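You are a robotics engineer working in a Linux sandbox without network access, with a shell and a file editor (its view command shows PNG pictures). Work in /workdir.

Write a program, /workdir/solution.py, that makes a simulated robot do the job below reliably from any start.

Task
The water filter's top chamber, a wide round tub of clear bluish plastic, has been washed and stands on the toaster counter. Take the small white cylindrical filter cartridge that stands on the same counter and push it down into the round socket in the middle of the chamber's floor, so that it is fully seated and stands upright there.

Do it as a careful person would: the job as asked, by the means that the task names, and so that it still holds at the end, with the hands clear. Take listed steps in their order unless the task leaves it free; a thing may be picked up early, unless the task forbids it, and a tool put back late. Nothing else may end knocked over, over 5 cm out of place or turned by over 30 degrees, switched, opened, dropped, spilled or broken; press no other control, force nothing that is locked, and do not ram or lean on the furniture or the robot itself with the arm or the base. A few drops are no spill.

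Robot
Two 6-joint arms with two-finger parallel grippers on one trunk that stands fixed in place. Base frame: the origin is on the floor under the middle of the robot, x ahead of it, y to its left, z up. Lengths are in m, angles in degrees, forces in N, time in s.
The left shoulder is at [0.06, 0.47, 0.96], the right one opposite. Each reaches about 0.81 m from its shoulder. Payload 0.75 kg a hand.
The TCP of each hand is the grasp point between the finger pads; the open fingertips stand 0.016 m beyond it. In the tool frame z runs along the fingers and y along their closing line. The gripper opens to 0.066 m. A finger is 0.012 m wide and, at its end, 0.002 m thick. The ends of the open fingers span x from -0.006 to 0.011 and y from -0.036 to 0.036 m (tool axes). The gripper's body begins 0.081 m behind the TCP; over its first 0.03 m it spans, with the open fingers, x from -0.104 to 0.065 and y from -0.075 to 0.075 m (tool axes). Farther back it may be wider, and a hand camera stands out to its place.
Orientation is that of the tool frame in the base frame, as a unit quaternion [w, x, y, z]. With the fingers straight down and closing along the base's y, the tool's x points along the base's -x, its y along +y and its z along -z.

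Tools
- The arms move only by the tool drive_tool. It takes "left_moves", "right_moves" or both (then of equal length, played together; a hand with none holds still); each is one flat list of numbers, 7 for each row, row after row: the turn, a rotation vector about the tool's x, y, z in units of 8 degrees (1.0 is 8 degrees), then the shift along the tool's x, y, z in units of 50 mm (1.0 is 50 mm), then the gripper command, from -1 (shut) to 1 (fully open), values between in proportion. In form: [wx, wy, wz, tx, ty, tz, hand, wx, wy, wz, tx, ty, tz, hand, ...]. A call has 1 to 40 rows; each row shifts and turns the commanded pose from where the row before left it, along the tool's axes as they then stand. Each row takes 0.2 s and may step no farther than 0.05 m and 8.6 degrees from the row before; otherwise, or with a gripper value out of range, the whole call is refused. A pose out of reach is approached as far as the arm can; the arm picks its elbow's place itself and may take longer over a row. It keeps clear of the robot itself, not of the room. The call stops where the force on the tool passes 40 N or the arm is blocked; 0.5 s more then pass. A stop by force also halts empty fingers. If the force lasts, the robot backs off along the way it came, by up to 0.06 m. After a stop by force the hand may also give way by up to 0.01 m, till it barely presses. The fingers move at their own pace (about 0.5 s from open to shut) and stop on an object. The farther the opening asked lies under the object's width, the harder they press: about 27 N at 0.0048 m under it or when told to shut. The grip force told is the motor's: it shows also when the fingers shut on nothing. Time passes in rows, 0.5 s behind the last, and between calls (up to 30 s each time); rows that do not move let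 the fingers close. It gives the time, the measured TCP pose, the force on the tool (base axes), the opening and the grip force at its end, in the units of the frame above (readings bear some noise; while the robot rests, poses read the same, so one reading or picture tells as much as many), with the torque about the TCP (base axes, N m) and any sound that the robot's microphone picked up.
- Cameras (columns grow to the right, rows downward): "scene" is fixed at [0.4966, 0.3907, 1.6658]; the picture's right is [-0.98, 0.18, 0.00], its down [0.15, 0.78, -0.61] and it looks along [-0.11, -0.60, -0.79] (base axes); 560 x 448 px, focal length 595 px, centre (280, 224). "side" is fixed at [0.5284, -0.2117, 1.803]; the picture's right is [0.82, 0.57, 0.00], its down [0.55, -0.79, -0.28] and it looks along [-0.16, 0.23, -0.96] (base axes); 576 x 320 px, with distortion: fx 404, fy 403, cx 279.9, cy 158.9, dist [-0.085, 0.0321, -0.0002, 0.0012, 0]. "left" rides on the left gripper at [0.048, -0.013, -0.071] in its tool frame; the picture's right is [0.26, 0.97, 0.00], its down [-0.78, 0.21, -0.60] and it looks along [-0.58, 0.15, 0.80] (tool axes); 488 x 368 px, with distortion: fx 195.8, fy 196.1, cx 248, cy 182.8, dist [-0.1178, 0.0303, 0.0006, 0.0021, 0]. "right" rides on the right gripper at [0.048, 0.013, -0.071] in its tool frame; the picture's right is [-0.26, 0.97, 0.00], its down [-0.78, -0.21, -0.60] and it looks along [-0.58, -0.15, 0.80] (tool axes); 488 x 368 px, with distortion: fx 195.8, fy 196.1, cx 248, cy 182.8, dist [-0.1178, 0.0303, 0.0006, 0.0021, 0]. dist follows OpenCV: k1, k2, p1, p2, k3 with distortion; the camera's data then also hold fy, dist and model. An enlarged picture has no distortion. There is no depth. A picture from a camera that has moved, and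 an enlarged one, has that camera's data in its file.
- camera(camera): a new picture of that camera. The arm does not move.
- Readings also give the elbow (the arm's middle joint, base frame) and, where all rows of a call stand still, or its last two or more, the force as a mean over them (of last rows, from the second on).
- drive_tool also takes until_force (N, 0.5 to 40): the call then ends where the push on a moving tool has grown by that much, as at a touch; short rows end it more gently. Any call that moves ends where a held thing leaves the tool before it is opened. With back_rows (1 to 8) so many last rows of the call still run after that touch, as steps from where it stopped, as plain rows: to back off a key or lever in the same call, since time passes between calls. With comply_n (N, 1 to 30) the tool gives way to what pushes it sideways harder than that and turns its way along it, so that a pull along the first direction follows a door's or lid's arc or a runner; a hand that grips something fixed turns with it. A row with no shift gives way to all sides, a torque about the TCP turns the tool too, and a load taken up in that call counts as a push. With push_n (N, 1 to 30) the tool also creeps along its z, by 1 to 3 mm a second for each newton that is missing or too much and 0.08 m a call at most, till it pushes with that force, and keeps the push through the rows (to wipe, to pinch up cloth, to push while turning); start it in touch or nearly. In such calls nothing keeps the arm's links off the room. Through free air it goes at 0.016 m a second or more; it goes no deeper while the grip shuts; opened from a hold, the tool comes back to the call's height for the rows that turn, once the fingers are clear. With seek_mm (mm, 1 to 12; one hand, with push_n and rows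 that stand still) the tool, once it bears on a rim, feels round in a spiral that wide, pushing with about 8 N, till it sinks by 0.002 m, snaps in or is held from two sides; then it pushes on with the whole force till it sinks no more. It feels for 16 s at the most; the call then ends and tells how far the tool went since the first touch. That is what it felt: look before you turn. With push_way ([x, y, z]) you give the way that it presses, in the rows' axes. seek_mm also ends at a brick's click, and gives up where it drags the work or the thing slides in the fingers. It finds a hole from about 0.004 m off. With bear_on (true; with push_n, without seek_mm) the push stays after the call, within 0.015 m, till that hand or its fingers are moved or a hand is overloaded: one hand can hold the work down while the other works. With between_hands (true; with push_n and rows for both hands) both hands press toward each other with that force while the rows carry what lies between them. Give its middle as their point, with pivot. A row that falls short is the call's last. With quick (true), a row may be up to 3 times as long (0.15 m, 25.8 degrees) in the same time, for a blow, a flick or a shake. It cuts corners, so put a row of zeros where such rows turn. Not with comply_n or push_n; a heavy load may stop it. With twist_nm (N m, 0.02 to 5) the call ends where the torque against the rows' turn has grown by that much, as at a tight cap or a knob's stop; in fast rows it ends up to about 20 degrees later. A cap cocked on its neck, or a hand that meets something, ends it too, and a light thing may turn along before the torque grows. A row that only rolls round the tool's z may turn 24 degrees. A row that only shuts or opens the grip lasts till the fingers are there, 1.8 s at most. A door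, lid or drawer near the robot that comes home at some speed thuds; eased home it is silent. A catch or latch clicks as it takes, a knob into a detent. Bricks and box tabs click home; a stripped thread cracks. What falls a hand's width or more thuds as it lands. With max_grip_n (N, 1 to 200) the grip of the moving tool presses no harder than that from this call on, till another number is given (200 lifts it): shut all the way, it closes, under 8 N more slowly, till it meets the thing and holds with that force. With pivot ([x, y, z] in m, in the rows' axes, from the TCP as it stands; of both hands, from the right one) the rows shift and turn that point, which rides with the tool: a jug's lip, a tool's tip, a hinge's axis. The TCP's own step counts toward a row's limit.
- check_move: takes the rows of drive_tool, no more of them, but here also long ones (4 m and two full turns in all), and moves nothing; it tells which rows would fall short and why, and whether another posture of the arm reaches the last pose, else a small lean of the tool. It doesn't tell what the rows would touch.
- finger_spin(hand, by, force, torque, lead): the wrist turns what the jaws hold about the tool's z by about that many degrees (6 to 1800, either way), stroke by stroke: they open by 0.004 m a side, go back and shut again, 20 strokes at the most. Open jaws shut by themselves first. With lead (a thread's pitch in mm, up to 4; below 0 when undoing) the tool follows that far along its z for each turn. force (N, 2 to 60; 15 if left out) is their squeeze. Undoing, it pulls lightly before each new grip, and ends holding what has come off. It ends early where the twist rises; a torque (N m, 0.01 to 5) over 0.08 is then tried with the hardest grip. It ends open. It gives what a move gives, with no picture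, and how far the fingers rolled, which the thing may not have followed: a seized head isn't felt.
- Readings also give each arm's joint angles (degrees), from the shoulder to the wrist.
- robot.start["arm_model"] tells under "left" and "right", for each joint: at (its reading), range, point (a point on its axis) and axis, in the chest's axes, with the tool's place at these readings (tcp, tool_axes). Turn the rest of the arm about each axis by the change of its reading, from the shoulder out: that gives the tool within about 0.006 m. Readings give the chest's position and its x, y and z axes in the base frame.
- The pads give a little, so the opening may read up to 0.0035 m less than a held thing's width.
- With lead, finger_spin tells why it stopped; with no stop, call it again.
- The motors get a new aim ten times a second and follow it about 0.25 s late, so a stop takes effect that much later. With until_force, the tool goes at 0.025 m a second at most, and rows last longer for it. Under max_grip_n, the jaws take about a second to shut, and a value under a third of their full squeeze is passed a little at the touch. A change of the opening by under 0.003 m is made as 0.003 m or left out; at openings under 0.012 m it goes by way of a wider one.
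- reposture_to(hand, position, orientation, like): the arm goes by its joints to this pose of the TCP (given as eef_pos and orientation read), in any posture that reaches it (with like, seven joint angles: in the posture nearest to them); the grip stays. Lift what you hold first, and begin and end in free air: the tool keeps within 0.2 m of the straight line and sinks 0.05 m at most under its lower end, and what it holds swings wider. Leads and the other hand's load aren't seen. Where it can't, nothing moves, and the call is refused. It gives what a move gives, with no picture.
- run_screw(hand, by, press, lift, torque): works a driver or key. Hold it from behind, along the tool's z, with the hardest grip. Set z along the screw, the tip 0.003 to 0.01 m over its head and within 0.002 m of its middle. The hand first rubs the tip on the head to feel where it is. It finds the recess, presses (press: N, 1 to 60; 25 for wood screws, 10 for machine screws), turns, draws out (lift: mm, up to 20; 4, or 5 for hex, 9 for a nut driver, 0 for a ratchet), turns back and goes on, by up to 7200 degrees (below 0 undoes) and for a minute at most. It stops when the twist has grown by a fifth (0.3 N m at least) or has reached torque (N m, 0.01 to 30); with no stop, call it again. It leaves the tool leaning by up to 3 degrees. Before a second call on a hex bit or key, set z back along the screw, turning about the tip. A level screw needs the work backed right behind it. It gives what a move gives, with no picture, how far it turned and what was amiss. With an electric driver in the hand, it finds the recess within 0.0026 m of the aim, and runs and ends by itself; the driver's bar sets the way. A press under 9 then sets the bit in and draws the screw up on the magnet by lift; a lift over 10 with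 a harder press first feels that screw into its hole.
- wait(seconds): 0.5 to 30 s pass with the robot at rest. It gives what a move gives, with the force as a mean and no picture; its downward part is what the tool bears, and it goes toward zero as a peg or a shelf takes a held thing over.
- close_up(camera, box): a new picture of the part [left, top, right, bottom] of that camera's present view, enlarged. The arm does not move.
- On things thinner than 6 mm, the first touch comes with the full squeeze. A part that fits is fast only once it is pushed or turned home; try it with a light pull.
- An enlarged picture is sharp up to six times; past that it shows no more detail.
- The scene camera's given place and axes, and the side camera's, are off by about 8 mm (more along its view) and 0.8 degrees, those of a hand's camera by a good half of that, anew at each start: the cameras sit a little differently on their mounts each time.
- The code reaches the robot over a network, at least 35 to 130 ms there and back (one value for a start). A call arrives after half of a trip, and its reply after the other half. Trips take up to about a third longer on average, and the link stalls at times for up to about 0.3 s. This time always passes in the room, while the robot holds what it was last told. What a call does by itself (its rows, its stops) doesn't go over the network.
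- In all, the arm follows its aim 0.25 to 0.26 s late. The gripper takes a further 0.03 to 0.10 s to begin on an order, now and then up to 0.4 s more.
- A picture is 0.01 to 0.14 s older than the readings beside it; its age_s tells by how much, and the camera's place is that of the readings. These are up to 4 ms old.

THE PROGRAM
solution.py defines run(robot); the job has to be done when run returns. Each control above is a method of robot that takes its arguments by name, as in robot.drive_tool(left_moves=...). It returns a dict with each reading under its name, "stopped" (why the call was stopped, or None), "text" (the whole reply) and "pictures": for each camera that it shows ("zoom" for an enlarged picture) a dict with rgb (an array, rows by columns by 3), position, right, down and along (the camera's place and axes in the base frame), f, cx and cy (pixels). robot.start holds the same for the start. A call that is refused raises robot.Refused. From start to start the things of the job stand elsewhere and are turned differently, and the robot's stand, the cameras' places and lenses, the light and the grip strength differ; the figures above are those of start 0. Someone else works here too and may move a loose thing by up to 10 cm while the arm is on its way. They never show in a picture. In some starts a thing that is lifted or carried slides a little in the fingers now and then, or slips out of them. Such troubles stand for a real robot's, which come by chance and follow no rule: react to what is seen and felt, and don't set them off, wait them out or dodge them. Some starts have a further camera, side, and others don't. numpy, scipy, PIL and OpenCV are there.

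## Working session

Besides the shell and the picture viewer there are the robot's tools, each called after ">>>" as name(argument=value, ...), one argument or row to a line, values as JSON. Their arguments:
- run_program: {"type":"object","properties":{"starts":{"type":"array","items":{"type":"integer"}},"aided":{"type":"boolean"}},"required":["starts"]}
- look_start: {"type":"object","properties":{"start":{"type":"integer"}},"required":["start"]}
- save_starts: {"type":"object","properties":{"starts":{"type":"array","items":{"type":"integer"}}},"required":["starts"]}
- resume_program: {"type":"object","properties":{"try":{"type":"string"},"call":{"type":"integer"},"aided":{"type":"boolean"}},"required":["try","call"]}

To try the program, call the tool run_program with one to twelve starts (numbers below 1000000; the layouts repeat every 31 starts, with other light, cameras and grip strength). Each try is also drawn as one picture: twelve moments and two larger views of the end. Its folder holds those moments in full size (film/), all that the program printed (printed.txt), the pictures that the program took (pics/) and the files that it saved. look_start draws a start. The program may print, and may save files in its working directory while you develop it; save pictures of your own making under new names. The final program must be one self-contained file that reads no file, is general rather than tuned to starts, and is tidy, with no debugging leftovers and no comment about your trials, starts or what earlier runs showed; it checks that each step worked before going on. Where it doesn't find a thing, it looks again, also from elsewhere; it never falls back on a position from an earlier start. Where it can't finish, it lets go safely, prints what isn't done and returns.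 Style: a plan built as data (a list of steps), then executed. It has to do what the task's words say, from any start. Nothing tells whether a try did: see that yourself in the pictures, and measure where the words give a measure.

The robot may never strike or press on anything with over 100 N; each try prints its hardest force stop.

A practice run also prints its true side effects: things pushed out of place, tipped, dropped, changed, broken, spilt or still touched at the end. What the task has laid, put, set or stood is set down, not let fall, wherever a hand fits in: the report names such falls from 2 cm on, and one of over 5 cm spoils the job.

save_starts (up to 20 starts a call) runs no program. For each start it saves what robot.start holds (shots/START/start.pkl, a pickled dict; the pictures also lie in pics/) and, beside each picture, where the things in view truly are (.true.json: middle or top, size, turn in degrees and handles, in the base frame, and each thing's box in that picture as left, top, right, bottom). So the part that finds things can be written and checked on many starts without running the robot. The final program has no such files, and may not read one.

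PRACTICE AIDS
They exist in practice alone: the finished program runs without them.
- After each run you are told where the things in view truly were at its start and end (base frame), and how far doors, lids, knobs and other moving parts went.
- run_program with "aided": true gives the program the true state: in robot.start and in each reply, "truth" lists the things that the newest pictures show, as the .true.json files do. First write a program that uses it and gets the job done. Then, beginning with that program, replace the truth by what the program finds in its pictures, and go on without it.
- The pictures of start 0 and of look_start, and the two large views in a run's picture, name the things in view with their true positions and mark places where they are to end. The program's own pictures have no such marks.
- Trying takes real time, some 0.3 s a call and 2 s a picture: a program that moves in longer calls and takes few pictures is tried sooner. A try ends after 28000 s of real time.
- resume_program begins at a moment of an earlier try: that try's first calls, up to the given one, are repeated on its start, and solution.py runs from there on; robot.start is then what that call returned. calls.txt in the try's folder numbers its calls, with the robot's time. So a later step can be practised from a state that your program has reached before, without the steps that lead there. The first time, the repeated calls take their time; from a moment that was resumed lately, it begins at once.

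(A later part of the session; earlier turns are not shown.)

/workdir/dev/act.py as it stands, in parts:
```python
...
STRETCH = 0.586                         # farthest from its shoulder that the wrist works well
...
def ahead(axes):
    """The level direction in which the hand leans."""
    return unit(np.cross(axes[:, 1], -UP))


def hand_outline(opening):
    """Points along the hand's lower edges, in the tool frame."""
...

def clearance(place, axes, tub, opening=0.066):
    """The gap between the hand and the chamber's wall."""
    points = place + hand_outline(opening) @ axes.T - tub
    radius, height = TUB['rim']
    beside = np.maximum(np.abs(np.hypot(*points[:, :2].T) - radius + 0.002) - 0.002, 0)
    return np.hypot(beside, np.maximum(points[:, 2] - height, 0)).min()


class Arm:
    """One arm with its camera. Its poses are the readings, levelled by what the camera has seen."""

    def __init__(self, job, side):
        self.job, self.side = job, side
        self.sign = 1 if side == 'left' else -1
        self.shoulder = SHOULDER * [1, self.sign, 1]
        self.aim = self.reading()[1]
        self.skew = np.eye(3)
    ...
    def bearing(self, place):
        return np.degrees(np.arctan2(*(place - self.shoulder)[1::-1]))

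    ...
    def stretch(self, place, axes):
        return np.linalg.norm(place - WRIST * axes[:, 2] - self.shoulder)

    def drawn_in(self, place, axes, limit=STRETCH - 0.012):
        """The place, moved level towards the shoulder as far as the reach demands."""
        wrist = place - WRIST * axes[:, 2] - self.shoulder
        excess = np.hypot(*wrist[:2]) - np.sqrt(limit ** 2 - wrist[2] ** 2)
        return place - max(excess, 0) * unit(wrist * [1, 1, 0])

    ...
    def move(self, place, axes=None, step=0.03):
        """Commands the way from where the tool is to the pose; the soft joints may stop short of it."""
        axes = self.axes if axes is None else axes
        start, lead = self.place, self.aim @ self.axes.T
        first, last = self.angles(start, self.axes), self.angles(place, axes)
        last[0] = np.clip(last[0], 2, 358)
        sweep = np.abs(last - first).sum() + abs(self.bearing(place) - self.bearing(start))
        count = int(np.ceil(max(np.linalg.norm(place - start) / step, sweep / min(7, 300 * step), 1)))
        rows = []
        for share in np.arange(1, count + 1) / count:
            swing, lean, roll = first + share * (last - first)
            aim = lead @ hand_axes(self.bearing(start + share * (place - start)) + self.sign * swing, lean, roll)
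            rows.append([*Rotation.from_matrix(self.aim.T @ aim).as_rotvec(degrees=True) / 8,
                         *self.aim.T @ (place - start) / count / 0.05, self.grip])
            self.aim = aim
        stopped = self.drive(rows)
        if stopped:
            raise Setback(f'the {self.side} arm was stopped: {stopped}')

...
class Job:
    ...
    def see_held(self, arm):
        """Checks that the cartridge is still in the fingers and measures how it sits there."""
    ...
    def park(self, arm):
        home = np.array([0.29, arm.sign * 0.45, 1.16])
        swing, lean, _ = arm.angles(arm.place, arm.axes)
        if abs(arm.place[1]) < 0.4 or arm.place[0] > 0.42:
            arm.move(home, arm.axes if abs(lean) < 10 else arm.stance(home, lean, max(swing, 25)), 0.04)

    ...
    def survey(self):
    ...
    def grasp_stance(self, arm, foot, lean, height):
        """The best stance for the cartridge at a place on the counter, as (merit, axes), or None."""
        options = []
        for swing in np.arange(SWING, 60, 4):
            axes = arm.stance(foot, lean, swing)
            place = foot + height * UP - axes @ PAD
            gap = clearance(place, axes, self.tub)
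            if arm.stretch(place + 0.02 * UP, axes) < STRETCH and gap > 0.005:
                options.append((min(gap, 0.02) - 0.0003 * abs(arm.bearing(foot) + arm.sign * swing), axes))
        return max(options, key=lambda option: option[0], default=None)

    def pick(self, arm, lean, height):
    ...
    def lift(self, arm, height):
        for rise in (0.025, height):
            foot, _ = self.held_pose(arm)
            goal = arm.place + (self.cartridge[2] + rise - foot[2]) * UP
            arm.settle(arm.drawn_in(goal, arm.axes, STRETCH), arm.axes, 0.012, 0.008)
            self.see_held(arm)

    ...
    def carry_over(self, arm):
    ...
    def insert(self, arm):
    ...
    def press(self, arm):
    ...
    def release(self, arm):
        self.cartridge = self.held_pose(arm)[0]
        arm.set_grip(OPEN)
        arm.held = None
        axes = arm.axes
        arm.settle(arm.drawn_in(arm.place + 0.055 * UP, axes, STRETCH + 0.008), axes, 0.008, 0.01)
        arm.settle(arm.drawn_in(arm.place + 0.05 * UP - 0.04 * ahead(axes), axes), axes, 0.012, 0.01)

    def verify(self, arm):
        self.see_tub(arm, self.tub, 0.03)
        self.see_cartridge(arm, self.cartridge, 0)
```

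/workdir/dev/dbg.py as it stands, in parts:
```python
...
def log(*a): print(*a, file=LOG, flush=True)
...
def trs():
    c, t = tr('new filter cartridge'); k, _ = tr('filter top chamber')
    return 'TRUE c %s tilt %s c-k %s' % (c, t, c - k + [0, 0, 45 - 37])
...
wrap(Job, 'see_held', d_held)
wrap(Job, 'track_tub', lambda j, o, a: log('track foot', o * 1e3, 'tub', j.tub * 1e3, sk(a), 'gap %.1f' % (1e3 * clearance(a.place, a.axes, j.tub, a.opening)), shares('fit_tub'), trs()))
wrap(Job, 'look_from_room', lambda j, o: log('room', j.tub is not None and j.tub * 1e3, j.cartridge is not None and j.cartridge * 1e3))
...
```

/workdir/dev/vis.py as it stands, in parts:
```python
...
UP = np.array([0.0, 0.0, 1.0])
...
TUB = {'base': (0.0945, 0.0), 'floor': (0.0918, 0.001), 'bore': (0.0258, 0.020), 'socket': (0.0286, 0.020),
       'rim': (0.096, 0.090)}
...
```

View /workdir/runs/013_start7/film.png

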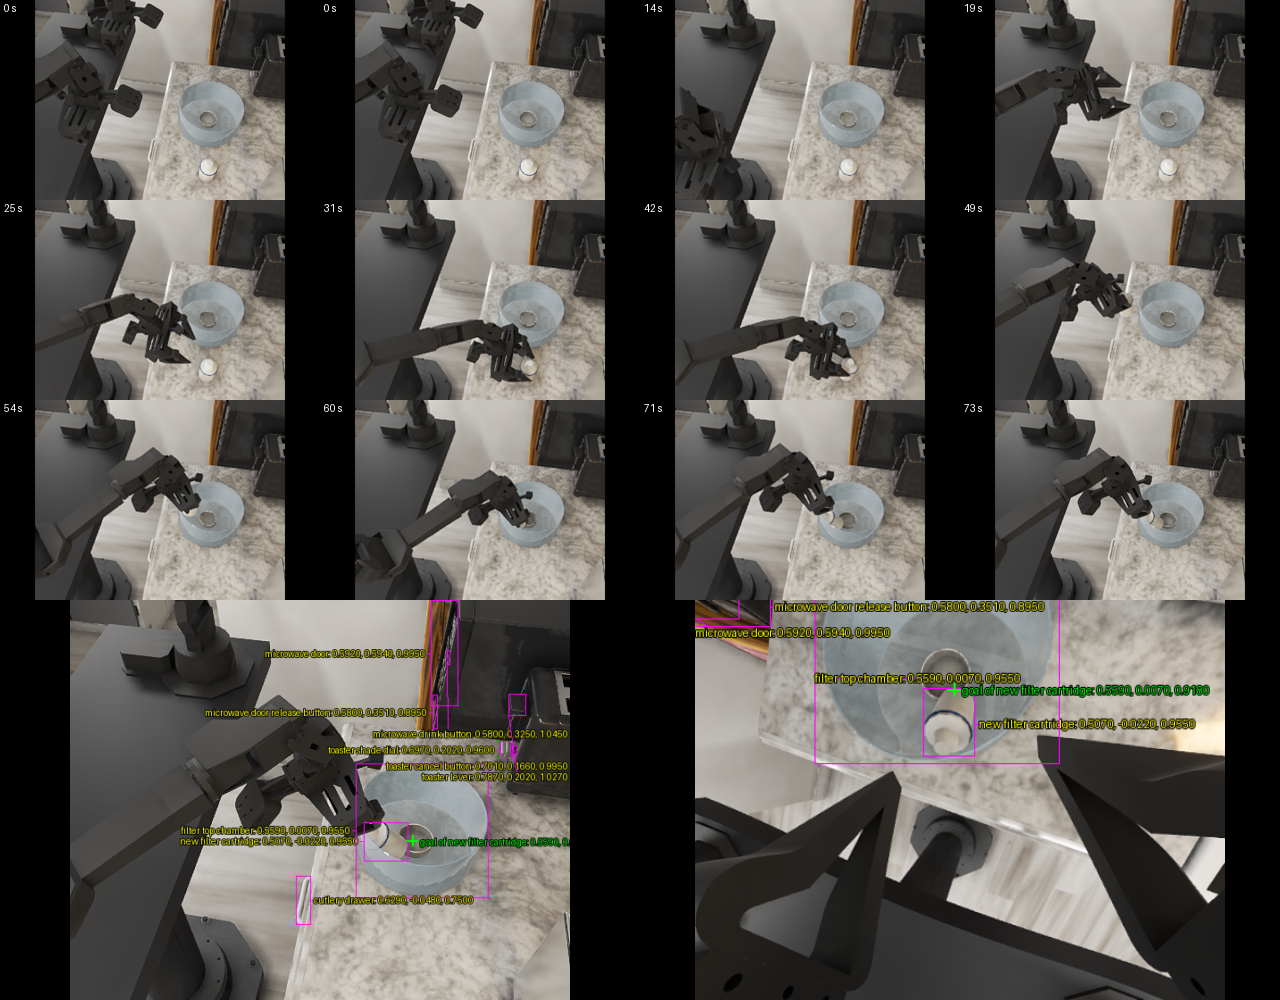

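```bash
cd /workdir; cat > dev/exp2.py <<'E'


def run(robot):
    job = Job(robot)
    job.survey()
    arm = job.arms[0]
    job.pick(arm, 48, 0.042)
    axes = arm.axes; p = arm.place; way = ahead(axes)
    try:
        for k in range(5):
            for goal in ((0, 0.03), (0, 0.07), (0.02, 0.12), (0.05, 0.12), (0.0, 0.11), (0.0, 0.03)):
                arm.move(arm.drawn_in(p - goal[0] * way + goal[1] * UP, axes), axes, 0.012); job.see_held(arm)
    except Setback as e:
        print(e); log(e, trs()); robot.wait(seconds=2); robot.camera(camera='scene'); log(trs())
E
python - <<'E'
s=open('dev/act.py').read()
s=s.replace("sweep / min(7, 300 * step)","sweep / min(6, 300 * step)")
open('dev/act.py','w').write(s)
E
cat dev/vis.py dev/act.py dev/exp2.py dev/dbg.py > solution.py
```

```text
(no output)
```

>>> run_program(
  starts=[7,0,2,6,1,3],
  aided=true,
)

```text
start 7: the program ran to its end; ended at 93 s after 86 calls; force stops 0; side effects: filter cartridge is still touched; filter cartridge does not stay where it was left; picture: runs/014_start7/film.png
truly, at the start (base frame, m): new filter cartridge middle [0.569, -0.171, 0.947], turned 4.0 degrees; filter cartridge socket top [0.56, 0.01, 0.918], turned 180.0 degrees; filter top chamber middle [0.56, 0.01, 0.955], turned 180.0 degrees; microwave drink button middle [0.58, 0.325, 1.045], slid to -0.0 (shut 0.0, open 0.002)
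truly, at the end (base frame, m): new filter cartridge middle [0.57, -0.169, 0.974], turned 6.0 degrees; filter cartridge socket top [0.56, 0.01, 0.918], turned 180.0 degrees; filter top chamber middle [0.56, 0.01, 0.955], turned 180.0 degrees; cutlery drawer middle [0.629, -0.048, 0.75], slid to 0.0 (shut 0.0, open 0.417); microwave drink button middle [0.58, 0.325, 1.045], slid to -0.0 (shut 0.0, open 0.002); toaster cancel button middle [0.701, 0.166, 0.995], slid to -0.0 (shut 0.0, open 0.002); microwave door middle [0.592, 0.594, 0.995], turned to 0.0 degrees (shut 0.0, open 92.0); lid middle [0.86, 0.082, 0.956], turned -175.0 degrees; small food tub middle [0.86, 0.082, 0.934], turned -175.0 degrees; toaster shade dial middle [0.697, 0.202, 0.96], turned to 100.0 degrees (shut 0.0, open 200.0); microwave door release button middle [0.58, 0.351, 0.895], slid to -0.0 (shut 0.0, open 0.002); toaster lever middle [0.787, 0.202, 1.027], slid to -0.0 (shut 0.0, open 0.055)
truly, parts that move: microwave drink button slides from 0 (shut) to 2 (open) mm: -0 at the start, -0 to -0 on the way, -0 at the end; microwave door turns from 0 (shut) to 92 (open) degrees: 0 at the start, 0 to 0 on the way, 0 at the end; microwave door release button slides from 0 (shut) to 2 (open) mm: -0 at the start, -0 to -0 on the way, -0 at the end; toaster cancel button slides from 0 (shut) to 2 (open) mm: -0 at the start, -0 to -0 on the way, -0 at the end; cutlery drawer slides from 0 (shut) to 417 (open) mm: 0 at the start, 0 to 0 on the way, 0 at the end; toaster shade dial turns from 0 (shut) to 200 (open) degrees: 100 at the start, 100 to 100 on the way, 100 at the end; microwave plus sixty seconds button slides from 0 (shut) to 2 (open) mm: -0 at the start, -0 to -0 on the way, -0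 at the end; microwave start button slides from 0 (shut) to 2 (open) mm: -0 at the start, -0 to -0 on the way, -0 at the end

start 0: the program ran to its end; ended at 88 s after 86 calls; force stops 0; side effects: filter cartridge is still touched; filter cartridge does not stay where it was left; picture: runs/014_start0/film.png
truly, at the start (base frame, m): new filter cartridge middle [0.488, -0.163, 0.947], turned -91.0 degrees; filter cartridge socket top [0.56, 0.06, 0.918], turned 180.0 degrees; filter top chamber middle [0.56, 0.06, 0.955], turned 180.0 degrees
truly, at the end (base frame, m): new filter cartridge middle [0.491, -0.164, 0.983], turned -90.0 degrees; filter cartridge socket top [0.56, 0.06, 0.918], turned 180.0 degrees; filter top chamber middle [0.56, 0.06, 0.955], turned 180.0 degrees; microwave popcorn button middle [0.58, 0.427, 1.045], slid to -0.0 (shut 0.0, open 0.002); microwave one minute button middle [0.58, 0.427, 1.021], slid to -0.0 (shut 0.0, open 0.002); cutlery drawer middle [0.629, 0.002, 0.75], slid to 0.0 (shut 0.0, open 0.417); microwave four minute button middle [0.58, 0.427, 0.998], slid to -0.0 (shut 0.0, open 0.002); microwave door middle [0.592, 0.644, 0.995], turned to 0.0 degrees (shut 0.0, open 92.0); microwave door release button middle [0.58, 0.401, 0.895], slid to -0.0 (shut 0.0, open 0.002); toaster cancel button middle [0.701, 0.216, 0.995], slid to -0.0 (shut 0.0, open 0.002)
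truly, parts that move: microwave popcorn button slides from 0 (shut) to 2 (open) mm: -0 at the start, -0 to -0 on the way, -0 at the end; microwave one minute button slides from 0 (shut) to 2 (open) mm: -0 at the start, -0 to -0 on the way, -0 at the end; microwave four minute button slides from 0 (shut) to 2 (open) mm: -0 at the start, -0 to -0 on the way, -0 at the end; microwave door turns from 0 (shut) to 92 (open) degrees: 0 at the start, 0 to 0 on the way, 0 at the end; microwave door release button slides from 0 (shut) to 2 (open) mm: -0 at the start, -0 to -0 on the way, -0 at the end; toaster cancel button slides from 0 (shut) to 2 (open) mm: -0 at the start, -0 to -0 on the way, -0 at the end; toaster shade dial turns from 0 (shut) to 200 (open) degrees: 100 at the start, 100 to 100 on the way, 100 at the end; cutlery drawer slides from 0 (shut) to 417 (open) mm: 0 at the start, 0 to 0 on the way, 0 at the end

start 2: the program ran to its end; ended at 83 s after 86 calls; force stops 0; side effects: filter cartridge is still touched; filter cartridge does not stay where it was left; picture: runs/014_start2/film.png
truly, at the start (base frame, m): new filter cartridge middle [0.614, -0.17, 0.947], turned -64.0 degrees; filter cartridge socket top [0.56, 0.01, 0.918], turned 180.0 degrees; filter top chamber middle [0.56, 0.01, 0.955], turned 180.0 degrees
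truly, at the end (base frame, m): new filter cartridge middle [0.617, -0.17, 0.986], turned -61.0 degrees; filter cartridge socket top [0.56, 0.01, 0.918], turned 180.0 degrees; filter top chamber middle [0.56, 0.01, 0.955], turned 180.0 degrees; cutlery drawer middle [0.629, -0.048, 0.75], slid to 0.0 (shut 0.0, open 0.417); toaster cancel button middle [0.701, 0.166, 0.995], slid to -0.0 (shut 0.0, open 0.002); lid middle [0.86, 0.082, 0.956], turned -175.0 degrees; small food tub middle [0.86, 0.082, 0.934], turned -175.0 degrees; microwave door middle [0.592, 0.594, 0.995], turned to 0.0 degrees (shut 0.0, open 92.0); toaster shade dial middle [0.697, 0.202, 0.96], turned to 100.0 degrees (shut 0.0, open 200.0); microwave door release button middle [0.58, 0.351, 0.895], slid to -0.0 (shut 0.0, open 0.002); toaster lever middle [0.786, 0.202, 1.027], slid to -0.0 (shut 0.0, open 0.055); toaster middle [0.825, 0.202, 1.001], turned -90.0 degrees; toaster cord middle [0.984, 0.076, 0.981]
truly, parts that move: microwave door turns from 0 (shut) to 92 (open) degrees: 0 at the start, 0 to 0 on the way, 0 at the end; microwave door release button slides from 0 (shut) to 2 (open) mm: -0 at the start, -0 to -0 on the way, -0 at the end; toaster cancel button slides from 0 (shut) to 2 (open) mm: -0 at the start, -0 to -0 on the way, -0 at the end; toaster shade dial turns from 0 (shut) to 200 (open) degrees: 100 at the start, 100 to 100 on the way, 100 at the end; microwave six minute button slides from 0 (shut) to 2 (open) mm: -0 at the start, -0 to -0 on the way, -0 at the end; microwave plus thirty seconds button slides from 0 (shut) to 2 (open) mm: -0 at the start, -0 to -0 on the way, -0 at the end; microwave plus sixty seconds button slides from 0 (shut) to 2 (open)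 mm: -0 at the start, -0 to -0 on the way, -0 at the end; microwave stop button slides from 0 (shut) to 2 (open) mm: -0 at the start, -0 to -0 on the way, -0 at the end

start 6: the program ran to its end; ended at 80 s after 85 calls; force stops 0; side effects: filter cartridge is still touched; filter cartridge does not stay where it was left; picture: runs/014_start6/film.png
truly, at the start (base frame, m): new filter cartridge middle [0.486, -0.284, 0.947], turned 109.0 degrees; filter cartridge socket top [0.56, 0.01, 0.918], turned 180.0 degrees; microwave popcorn button middle [0.58, 0.377, 1.045], slid to -0.0 (shut 0.0, open 0.002); microwave one minute button middle [0.58, 0.377, 1.021], slid to -0.0 (shut 0.0, open 0.002); microwave potato button middle [0.58, 0.351, 1.045], slid to -0.0 (shut 0.0, open 0.002); microwave two minute button middle [0.58, 0.351, 1.021], slid to -0.0 (shut 0.0, open 0.002); microwave four minute button middle [0.58, 0.377, 0.998], slid to -0.0 (shut 0.0, open 0.002); microwave drink button middle [0.58, 0.325, 1.045], slid to -0.0 (shut 0.0, open 0.002); microwave five minute button middle [0.58, 0.351, 0.998], slid to -0.0 (shut 0.0, open 0.002); microwave three minute button middle [0.58, 0.325, 1.021], slid to -0.0 (shut 0.0, open 0.002); microwave plus ten seconds button middle [0.58, 0.377, 0.974], slid to -0.0 (shut 0.0, open 0.002); microwave door middle [0.592, 0.594, 0.995], turned to 0.0 degrees (shut 0.0, open 92.0); microwave six minute button middle [0.58, 0.325, 0.998], slid to -0.0 (shut 0.0, open 0.002); microwave plus thirty seconds button middle [0.58, 0.351, 0.974], slid to -0.0 (shut 0.0, open 0.002); microwave stop button middle [0.58, 0.377, 0.946], slid to -0.0 (shut 0.0, open 0.002); microwave plus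 sixty seconds button middle [0.58, 0.325, 0.974], slid to -0.0 (shut 0.0, open 0.002)
truly, at the end (base frame, m): new filter cartridge middle [0.491, -0.283, 0.992], turned 106.0 degrees; filter cartridge socket top [0.56, 0.01, 0.918], turned 180.0 degrees; microwave popcorn button middle [0.58, 0.377, 1.045], slid to -0.0 (shut 0.0, open 0.002); microwave one minute button middle [0.58, 0.377, 1.021], slid to -0.0 (shut 0.0, open 0.002); microwave potato button middle [0.58, 0.351, 1.045], slid to -0.0 (shut 0.0, open 0.002); microwave two minute button middle [0.58, 0.351, 1.021], slid to -0.0 (shut 0.0, open 0.002); microwave four minute button middle [0.58, 0.377, 0.998], slid to -0.0 (shut 0.0, open 0.002); microwave drink button middle [0.58, 0.325, 1.045], slid to -0.0 (shut 0.0, open 0.002); microwave five minute button middle [0.58, 0.351, 0.998], slid to -0.0 (shut 0.0, open 0.002); microwave three minute button middle [0.58, 0.325, 1.021], slid to -0.0 (shut 0.0, open 0.002); microwave plus ten seconds button middle [0.58, 0.377, 0.974], slid to -0.0 (shut 0.0, open 0.002); microwave door middle [0.592, 0.594, 0.995], turned to 0.0 degrees (shut 0.0, open 92.0); microwave six minute button middle [0.58, 0.325, 0.998], slid to -0.0 (shut 0.0, open 0.002); microwave plus thirty seconds button middle [0.58, 0.351, 0.974], slid to -0.0 (shut 0.0, open 0.002); microwave stop button middle [0.58, 0.377, 0.946], slid to -0.0 (shut 0.0, open 0.002); microwave plus sixty seconds button middle [0.58, 0.325, 0.974], slid to -0.0 (shut 0.0, open 0.002)
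truly, parts that move: microwave popcorn button slides from 0 (shut) to 2 (open) mm: -0 at the start, -0 to -0 on the way, -0 at the end; microwave one minute button slides from 0 (shut) to 2 (open) mm: -0 at the start, -0 to -0 on the way, -0 at the end; microwave potato button slides from 0 (shut) to 2 (open) mm: -0 at the start, -0 to -0 on the way, -0 at the end; microwave two minute button slides from 0 (shut) to 2 (open) mm: -0 at the start, -0 to -0 on the way, -0 at the end; microwave four minute button slides from 0 (shut) to 2 (open) mm: -0 at the start, -0 to -0 on the way, -0 at the end; microwave drink button slides from 0 (shut) to 2 (open) mm: -0 at the start, -0 to -0 on the way, -0 at the end; microwave five minute button slides from 0 (shut) to 2 (open) mm: -0 at the start, -0 to -0 on the way, -0 at the end; microwave three minute button slides from 0 (shut) to 2 (open) mm: -0 at the start, -0 to -0 on the way, -0 at the end

start 1: the program ran to its end; ended at 94 s after 101 calls; force stops 0; side effects: filter cartridge is still touched; picture: runs/014_start1/film.png
truly, at the start (base frame, m): new filter cartridge middle [0.588, -0.281, 0.947], turned 131.0 degrees; filter cartridge socket top [0.56, 0.01, 0.918], turned 180.0 degrees; microwave popcorn button middle [0.58, 0.377, 1.045], slid to -0.0 (shut 0.0, open 0.002); microwave one minute button middle [0.58, 0.377, 1.021], slid to -0.0 (shut 0.0, open 0.002); microwave four minute button middle [0.58, 0.377, 0.998], slid to -0.0 (shut 0.0, open 0.002); microwave plus ten seconds button middle [0.58, 0.377, 0.974], slid to -0.0 (shut 0.0, open 0.002); microwave door middle [0.592, 0.594, 0.995], turned to 0.0 degrees (shut 0.0, open 92.0)
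truly, at the end (base frame, m): new filter cartridge middle [0.592, -0.28, 0.986], turned 131.0 degrees; filter cartridge socket top [0.56, 0.01, 0.918], turned 180.0 degrees; filter top chamber middle [0.56, 0.01, 0.955], turned 180.0 degrees; microwave popcorn button middle [0.58, 0.377, 1.045], slid to -0.0 (shut 0.0, open 0.002); microwave one minute button middle [0.58, 0.377, 1.021], slid to -0.0 (shut 0.0, open 0.002); cutlery drawer middle [0.629, -0.048, 0.75], slid to 0.0 (shut 0.0, open 0.417); microwave four minute button middle [0.58, 0.377, 0.998], slid to -0.0 (shut 0.0, open 0.002); microwave plus ten seconds button middle [0.58, 0.377, 0.974], slid to -0.0 (shut 0.0, open 0.002); microwave door middle [0.592, 0.594, 0.995], turned to 0.0 degrees (shut 0.0, open 92.0)
truly, parts that move: microwave popcorn button slides from 0 (shut) to 2 (open) mm: -0 at the start, -0 to -0 on the way, -0 at the end; microwave one minute button slides from 0 (shut) to 2 (open) mm: -0 at the start, -0 to -0 on the way, -0 at the end; microwave four minute button slides from 0 (shut) to 2 (open) mm: -0 at the start, -0 to -0 on the way, -0 at the end; microwave plus ten seconds button slides from 0 (shut) to 2 (open) mm: -0 at the start, -0 to -0 on the way, -0 at the end; microwave door turns from 0 (shut) to 92 (open) degrees: 0 at the start, 0 to 0 on the way, 0 at the end; microwave door release button slides from 0 (shut) to 2 (open) mm: -0 at the start, -0 to -0 on the way, -0 at the end; toaster cancel button slides from 0 (shut) to 2 (open) mm: -0 at the start, -0 to -0 on the way, -0 at the end; cutlery drawer slides from 0 (shut) to 417 (open) mm: 0 at the start, 0 to 0 on the way, 0 at the end

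start 3: the program ran to its end; ended at 93 s after 89 calls; force stops 0; side effects: filter cartridge is still touched; filter cartridge does not stay where it was left; picture: runs/014_start3/film.png
truly, at the start (base frame, m): new filter cartridge middle [0.468, -0.134, 0.947], turned 79.0 degrees; filter cartridge socket top [0.56, 0.01, 0.918], turned 180.0 degrees; filter top chamber middle [0.56, 0.01, 0.955], turned 180.0 degrees; microwave three minute button middle [0.58, 0.325, 1.021], slid to -0.0 (shut 0.0, open 0.002); microwave six minute button middle [0.58, 0.325, 0.998], slid to -0.0 (shut 0.0, open 0.002); microwave plus sixty seconds button middle [0.58, 0.325, 0.974], slid to -0.0 (shut 0.0, open 0.002); microwave start button middle [0.58, 0.325, 0.946], slid to -0.0 (shut 0.0, open 0.002)
truly, at the end (base frame, m): new filter cartridge middle [0.471, -0.138, 0.993], turned 79.0 degrees; filter cartridge socket top [0.56, 0.01, 0.918], turned 180.0 degrees; filter top chamber middle [0.56, 0.01, 0.955], turned 180.0 degrees; cutlery drawer middle [0.629, -0.048, 0.75], slid to 0.0 (shut 0.0, open 0.417); microwave three minute button middle [0.58, 0.325, 1.021], slid to -0.0 (shut 0.0, open 0.002); microwave six minute button middle [0.58, 0.325, 0.998], slid to -0.0 (shut 0.0, open 0.002); microwave plus sixty seconds button middle [0.58, 0.325, 0.974], slid to -0.0 (shut 0.0, open 0.002); microwave door middle [0.592, 0.594, 0.995], turned to 0.0 degrees (shut 0.0, open 92.0); microwave start button middle [0.58, 0.325, 0.946], slid to -0.0 (shut 0.0, open 0.002); toaster cancel button middle [0.701, 0.166, 0.995], slid to -0.0 (shut 0.0, open 0.002); microwave door release button middle [0.58, 0.351, 0.895], slid to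 -0.0 (shut 0.0, open 0.002); toaster shade dial middle [0.697, 0.202, 0.96], turned to 100.0 degrees (shut 0.0, open 200.0)
truly, parts that move: microwave three minute button slides from 0 (shut) to 2 (open) mm: -0 at the start, -0 to -0 on the way, -0 at the end; microwave six minute button slides from 0 (shut) to 2 (open) mm: -0 at the start, -0 to -0 on the way, -0 at the end; microwave plus sixty seconds button slides from 0 (shut) to 2 (open) mm: -0 at the start, -0 to -0 on the way, -0 at the end; microwave start button slides from 0 (shut) to 2 (open) mm: -0 at the start, -0 to -0 on the way, -0 at the end; microwave door turns from 0 (shut) to 92 (open) degrees: 0 at the start, 0 to 0 on the way, 0 at the end; microwave door release button slides from 0 (shut) to 2 (open) mm: -0 at the start, -0 to -0 on the way, -0 at the end; toaster cancel button slides from 0 (shut) to 2 (open) mm: -0 at the start, -0 to -0 on the way, -0 at the end; toaster shade dial turns from 0 (shut) to 200 (open) degrees: 100 at the start, 100 to 100 on the way, 100 at the end
```

```bash
cd /workdir; for s in 7 0 2 6 1 3; do echo "start $s"; grep '^held' runs/014_start$s/log.txt | sed -E 's/held h([0-9.]+) .*lean ([-0-9.]+) roll ([-0-9.]+).*tilt ([0-9]+).*/\1\/\2\/\4/' | tr '\n' ' '; echo; done
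```

```text
start 7
40.8/47.9/0 40.8/47.9/3 37.8/47.0/0 54.1/36.6/11 55.4/36.5/12 55.7/36.6/12 55.5/36.5/12 55.8/36.6/12 55.1/36.5/10 51.3/37.9/10 52.2/37.9/11 52.2/37.9/11 52.3/37.8/11 52.4/38.0/10 51.6/37.8/9 51.5/37.8/10 51.6/37.8/11 52.0/38.0/11 52.8/37.8/11 52.3/37.8/10 51.6/37.7/9 51.3/37.9/10 52.1/37.8/10 51.7/37.9/11 52.4/37.8/11 52.3/37.7/10 51.5/37.7/8 51.6/37.9/10 52.2/37.9/11 48.8/37.9/11 50.2/38.0/11 
start 0
40.2/47.8/0 39.8/47.7/2 40.2/47.5/1 40.1/47.5/1 40.4/47.6/1 40.5/47.6/1 40.7/47.5/1 40.3/47.7/1 40.3/47.6/3 40.3/47.7/0 40.4/47.6/1 40.8/47.6/1 40.4/47.6/1 41.1/47.9/0 40.1/47.7/3 40.3/47.7/0 40.0/47.5/2 40.1/47.7/1 40.5/47.6/1 40.7/47.6/0 40.3/47.6/2 40.0/47.5/0 40.8/47.6/1 40.5/47.7/1 40.6/47.5/1 40.5/47.7/1 40.2/47.6/3 39.1/47.7/1 40.4/47.7/1 40.1/47.7/1 40.5/47.6/1 
start 2
40.2/47.7/0 40.0/48.0/2 40.0/47.9/1 39.8/47.8/0 40.5/47.9/1 40.3/47.9/2 40.4/47.8/0 40.3/47.8/0 40.3/47.9/3 40.1/47.9/1 40.1/47.9/1 40.2/47.8/2 40.3/47.9/1 40.3/47.9/0 39.6/47.9/2 39.8/47.9/2 39.9/47.8/1 39.9/47.9/2 40.4/48.0/1 40.1/47.9/0 40.0/47.9/3 39.7/47.8/1 40.3/48.0/1 39.0/47.1/2 39.2/47.1/1 39.5/47.1/1 38.9/47.3/2 38.8/47.0/0 39.2/47.0/1 39.0/47.2/2 39.3/47.2/1 
start 6
39.8/47.9/0 39.5/47.8/2 39.3/47.6/1 39.6/47.8/2 39.5/47.7/3 39.6/47.7/2 39.8/47.7/2 39.6/47.8/1 39.7/47.9/2 39.5/47.9/2 39.4/47.8/3 39.7/47.8/2 39.6/47.9/2 39.8/47.8/1 39.5/47.8/2 39.6/47.6/2 39.6/47.9/3 37.3/46.2/3 37.5/46.3/3 37.3/46.3/3 37.1/46.4/2 37.2/46.3/3 37.5/46.3/4 37.1/46.3/4 37.5/46.3/3 37.8/46.3/2 37.4/46.3/2 37.1/46.3/3 37.4/46.1/4 37.3/46.4/4 34.7/45.4/4 
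start 1
40.2/48.0/0 39.8/48.0/2 39.7/47.9/1 39.3/47.9/1 39.9/48.1/2 39.8/47.9/2 39.7/47.8/2 39.8/47.9/1 39.4/47.9/2 39.0/47.9/1 39.6/48.0/2 39.9/47.9/2 39.8/47.8/2 39.6/47.8/1 39.5/47.9/2 39.5/47.9/1 39.9/47.8/2 39.7/48.0/2 39.8/47.9/2 40.6/48.0/1 39.1/48.0/2 39.9/47.9/1 39.6/47.9/2 39.9/48.0/2 40.0/47.9/1 39.8/48.0/1 39.4/48.1/2 39.3/47.9/1 39.8/47.9/2 40.3/48.0/2 40.2/48.0/1 
start 3
40.1/48.6/0 39.4/48.3/2 40.0/48.6/0 40.2/48.5/0 40.5/48.5/1 34.9/48.3/1 35.7/48.1/1 35.0/48.0/1 34.9/48.3/2 33.5/47.7/1 35.2/48.2/1 34.5/48.2/2 35.3/48.1/1 35.2/48.3/0 34.6/48.1/3 34.2/48.2/0 35.0/48.1/1 35.1/48.2/2 35.1/48.0/1 35.7/48.1/0 34.8/48.1/2 35.1/48.2/1 35.1/48.2/1 35.1/48.3/2 32.6/48.0/1 32.1/48.1/1 32.0/48.1/2 31.6/48.1/0 32.0/48.1/1 31.5/48.2/2 32.5/48.0/1 
```

```bash
cd /workdir; python - <<'E'
s=open('dev/act.py').read()
a=s.index('def clearance(');b=s.index('class Arm:')
s=s[:a]+'''def headroom(place, axes, tub, margin=0.003, opening=0.066):
    """How high over the chamber's rim those parts of the hand are that come within margin of its wall."""
    points = place + hand_outline(opening) @ axes.T - tub
    radius, height = TUB['rim']
    at_wall = np.abs(np.hypot(*points[:, :2].T) - radius + 0.002) < 0.002 + margin
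    return np.min(points[at_wall, 2] - height, initial=1.0)


'''+s[b:]
s=s.replace('''            gap = clearance(place, axes, self.tub)
            if arm.stretch(place + 0.02 * UP, axes) < STRETCH and gap > 0.005:
                options.append((min(gap, 0.02) - 0.0003 * abs(arm.bearing(foot) + arm.sign * swing), axes))''','''            gaps = [gap for gap in (0.006, 0.012, 0.02) if headroom(place, axes, self.tub, gap) > gap / 2]
            if gaps and arm.stretch(place + 0.02 * UP, axes) < STRETCH:
                options.append((gaps[-1] - 0.0003 * abs(arm.bearing(foot) + arm.sign * swing), axes))''')
open('dev/act.py','w').write(s)
s=open('dev/dbg.py').read()
s=s.replace("clearance(a.place, a.axes, j.tub, a.opening)","headroom(a.place, a.axes, j.tub, 0.002, a.opening)")
open('dev/dbg.py','w').write(s)
E
cat > dev/exp3.py <<'E'


def run(robot):
    job = Job(robot)
    job.survey()
    arm = job.arms[0]
    far = np.linalg.norm((job.tub - arm.shoulder)[:2]) > 0.71
    job.pick(arm, 55 if far else 45, 0.036 if far else 0.046)
    job.lift(arm, 0.125)
    job.carry_over(arm)
    try: job.insert(arm)
    except Setback as e: print(e)
    if not far and job.cartridge[0] > 0.54: job.press(arm)
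    job.release(arm)
    job.verify(arm)
    job.park(arm)
E
cat dev/vis.py dev/act.py dev/exp3.py dev/dbg.py > solution.py
```

```text
(no output)
```

>>> run_program(
  starts=[0,1,10],
  aided=true,
)

```text
start 0: the program ran to its end; ended at 68 s after 60 calls; force stops 0; side effects: filter cartridge was not pressed home; picture: runs/015_start0/film.png
truly, at the start (base frame, m): new filter cartridge middle [0.488, -0.163, 0.947], turned -91.0 degrees; filter cartridge socket top [0.56, 0.06, 0.918], turned 180.0 degrees; filter top chamber middle [0.56, 0.06, 0.955], turned 180.0 degrees
truly, at the end (base frame, m): new filter cartridge middle [0.561, 0.059, 0.955], turned -58.0 degrees; filter cartridge socket top [0.563, 0.061, 0.918], turned 178.0 degrees; microwave popcorn button middle [0.58, 0.427, 1.045], slid to -0.0 (shut 0.0, open 0.002); microwave one minute button middle [0.58, 0.427, 1.021], slid to -0.0 (shut 0.0, open 0.002); microwave four minute button middle [0.58, 0.427, 0.998], slid to -0.0 (shut 0.0, open 0.002); microwave door middle [0.592, 0.644, 0.995], turned to 0.0 degrees (shut 0.0, open 92.0); microwave door release button middle [0.58, 0.401, 0.895], slid to -0.0 (shut 0.0, open 0.002)
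truly, parts that move: microwave popcorn button slides from 0 (shut) to 2 (open) mm: -0 at the start, -0 to -0 on the way, -0 at the end; microwave one minute button slides from 0 (shut) to 2 (open) mm: -0 at the start, -0 to -0 on the way, -0 at the end; microwave four minute button slides from 0 (shut) to 2 (open) mm: -0 at the start, -0 to -0 on the way, -0 at the end; microwave door turns from 0 (shut) to 92 (open) degrees: 0 at the start, 0 to 0 on the way, 0 at the end; microwave door release button slides from 0 (shut) to 2 (open) mm: -0 at the start, -0 to -0 on the way, -0 at the end; toaster cancel button slides from 0 (shut) to 2 (open) mm: -0 at the start, -0 to -0 on the way, -0 at the end; toaster shade dial turns from 0 (shut) to 200 (open) degrees: 100 at the start, 100 to 100 on the way, 100 at the end; cutlery drawer slides from 0 (shut) to 417 (open) mm: 0 at the start, 0 to 0 on the way, 0 at the end
the chamber is not where it was seen

start 1: the program ran to its end; ended at 78 s after 79 calls; force stops 0; side effects: filter cartridge was not pressed home; picture: runs/015_start1/film.png
truly, at the start (base frame, m): new filter cartridge middle [0.588, -0.281, 0.947], turned 131.0 degrees; filter cartridge socket top [0.56, 0.01, 0.918], turned 180.0 degrees; microwave popcorn button middle [0.58, 0.377, 1.045], slid to -0.0 (shut 0.0, open 0.002); microwave one minute button middle [0.58, 0.377, 1.021], slid to -0.0 (shut 0.0, open 0.002); microwave four minute button middle [0.58, 0.377, 0.998], slid to -0.0 (shut 0.0, open 0.002); microwave plus ten seconds button middle [0.58, 0.377, 0.974], slid to -0.0 (shut 0.0, open 0.002); microwave door middle [0.592, 0.594, 0.995], turned to 0.0 degrees (shut 0.0, open 92.0)
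truly, at the end (base frame, m): new filter cartridge middle [0.561, 0.01, 0.955], turned 157.0 degrees; filter cartridge socket top [0.56, 0.01, 0.918], turned 180.0 degrees; microwave popcorn button middle [0.58, 0.377, 1.045], slid to -0.0 (shut 0.0, open 0.002); microwave one minute button middle [0.58, 0.377, 1.021], slid to -0.0 (shut 0.0, open 0.002); microwave four minute button middle [0.58, 0.377, 0.998], slid to -0.0 (shut 0.0, open 0.002); microwave plus ten seconds button middle [0.58, 0.377, 0.974], slid to -0.0 (shut 0.0, open 0.002); microwave door middle [0.592, 0.594, 0.995], turned to 0.0 degrees (shut 0.0, open 92.0)
truly, parts that move: microwave popcorn button slides from 0 (shut) to 2 (open) mm: -0 at the start, -0 to -0 on the way, -0 at the end; microwave one minute button slides from 0 (shut) to 2 (open) mm: -0 at the start, -0 to -0 on the way, -0 at the end; microwave four minute button slides from 0 (shut) to 2 (open) mm: -0 at the start, -0 to -0 on the way, -0 at the end; microwave plus ten seconds button slides from 0 (shut) to 2 (open) mm: -0 at the start, -0 to -0 on the way, -0 at the end; microwave door turns from 0 (shut) to 92 (open) degrees: 0 at the start, 0 to 0 on the way, 0 at the end; microwave door release button slides from 0 (shut) to 2 (open) mm: -0 at the start, -0 to -0 on the way, -0 at the end; toaster cancel button slides from 0 (shut) to 2 (open) mm: -0 at the start, -0 to -0 on the way, -0 at the end; toaster shade dial turns from 0 (shut) to 200 (open) degrees: 100 at the start, 100 to 100 on the way, 100 at the end
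the chamber is not where it was seen

start 10: the program ran to its end; ended at 58 s after 52 calls; force stops 0; side effects: filter cartridge was not pressed home; picture: runs/015_start10/film.png
truly, at the start (base frame, m): new filter cartridge middle [0.453, -0.135, 0.947], turned 58.0 degrees; filter cartridge socket top [0.56, 0.01, 0.918], turned 180.0 degrees; filter top chamber middle [0.56, 0.01, 0.955], turned 180.0 degrees
truly, at the end (base frame, m): new filter cartridge middle [0.505, 0.038, 0.935], turned 151.0 degrees; filter cartridge socket top [0.56, 0.01, 0.918], turned -180.0 degrees; microwave door middle [0.592, 0.594, 0.995], turned to 0.0 degrees (shut 0.0, open 92.0); microwave door release button middle [0.58, 0.351, 0.895], slid to -0.0 (shut 0.0, open 0.002)
truly, parts that move: microwave door turns from 0 (shut) to 92 (open) degrees: 0 at the start, 0 to 0 on the way, 0 at the end; microwave door release button slides from 0 (shut) to 2 (open) mm: -0 at the start, -0 to -0 on the way, -0 at the end; toaster cancel button slides from 0 (shut) to 2 (open) mm: -0 at the start, -0 to -0 on the way, -0 at the end; microwave six minute button slides from 0 (shut) to 2 (open) mm: -0 at the start, -0 to -0 on the way, -0 at the end; microwave plus thirty seconds button slides from 0 (shut) to 2 (open) mm: -0 at the start, -0 to -0 on the way, -0 at the end; microwave plus sixty seconds button slides from 0 (shut) to 2 (open) mm: -0 at the start, -0 to -0 on the way, -0 at the end; microwave stop button slides from 0 (shut) to 2 (open) mm: -0 at the start, -0 to -0 on the way, -0 at the end; microwave start button slides from 0 (shut) to 2 (open) mm: -0 at the start, -0 to -0 on the way, -0 at the end
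the chamber is not where it was seen
```

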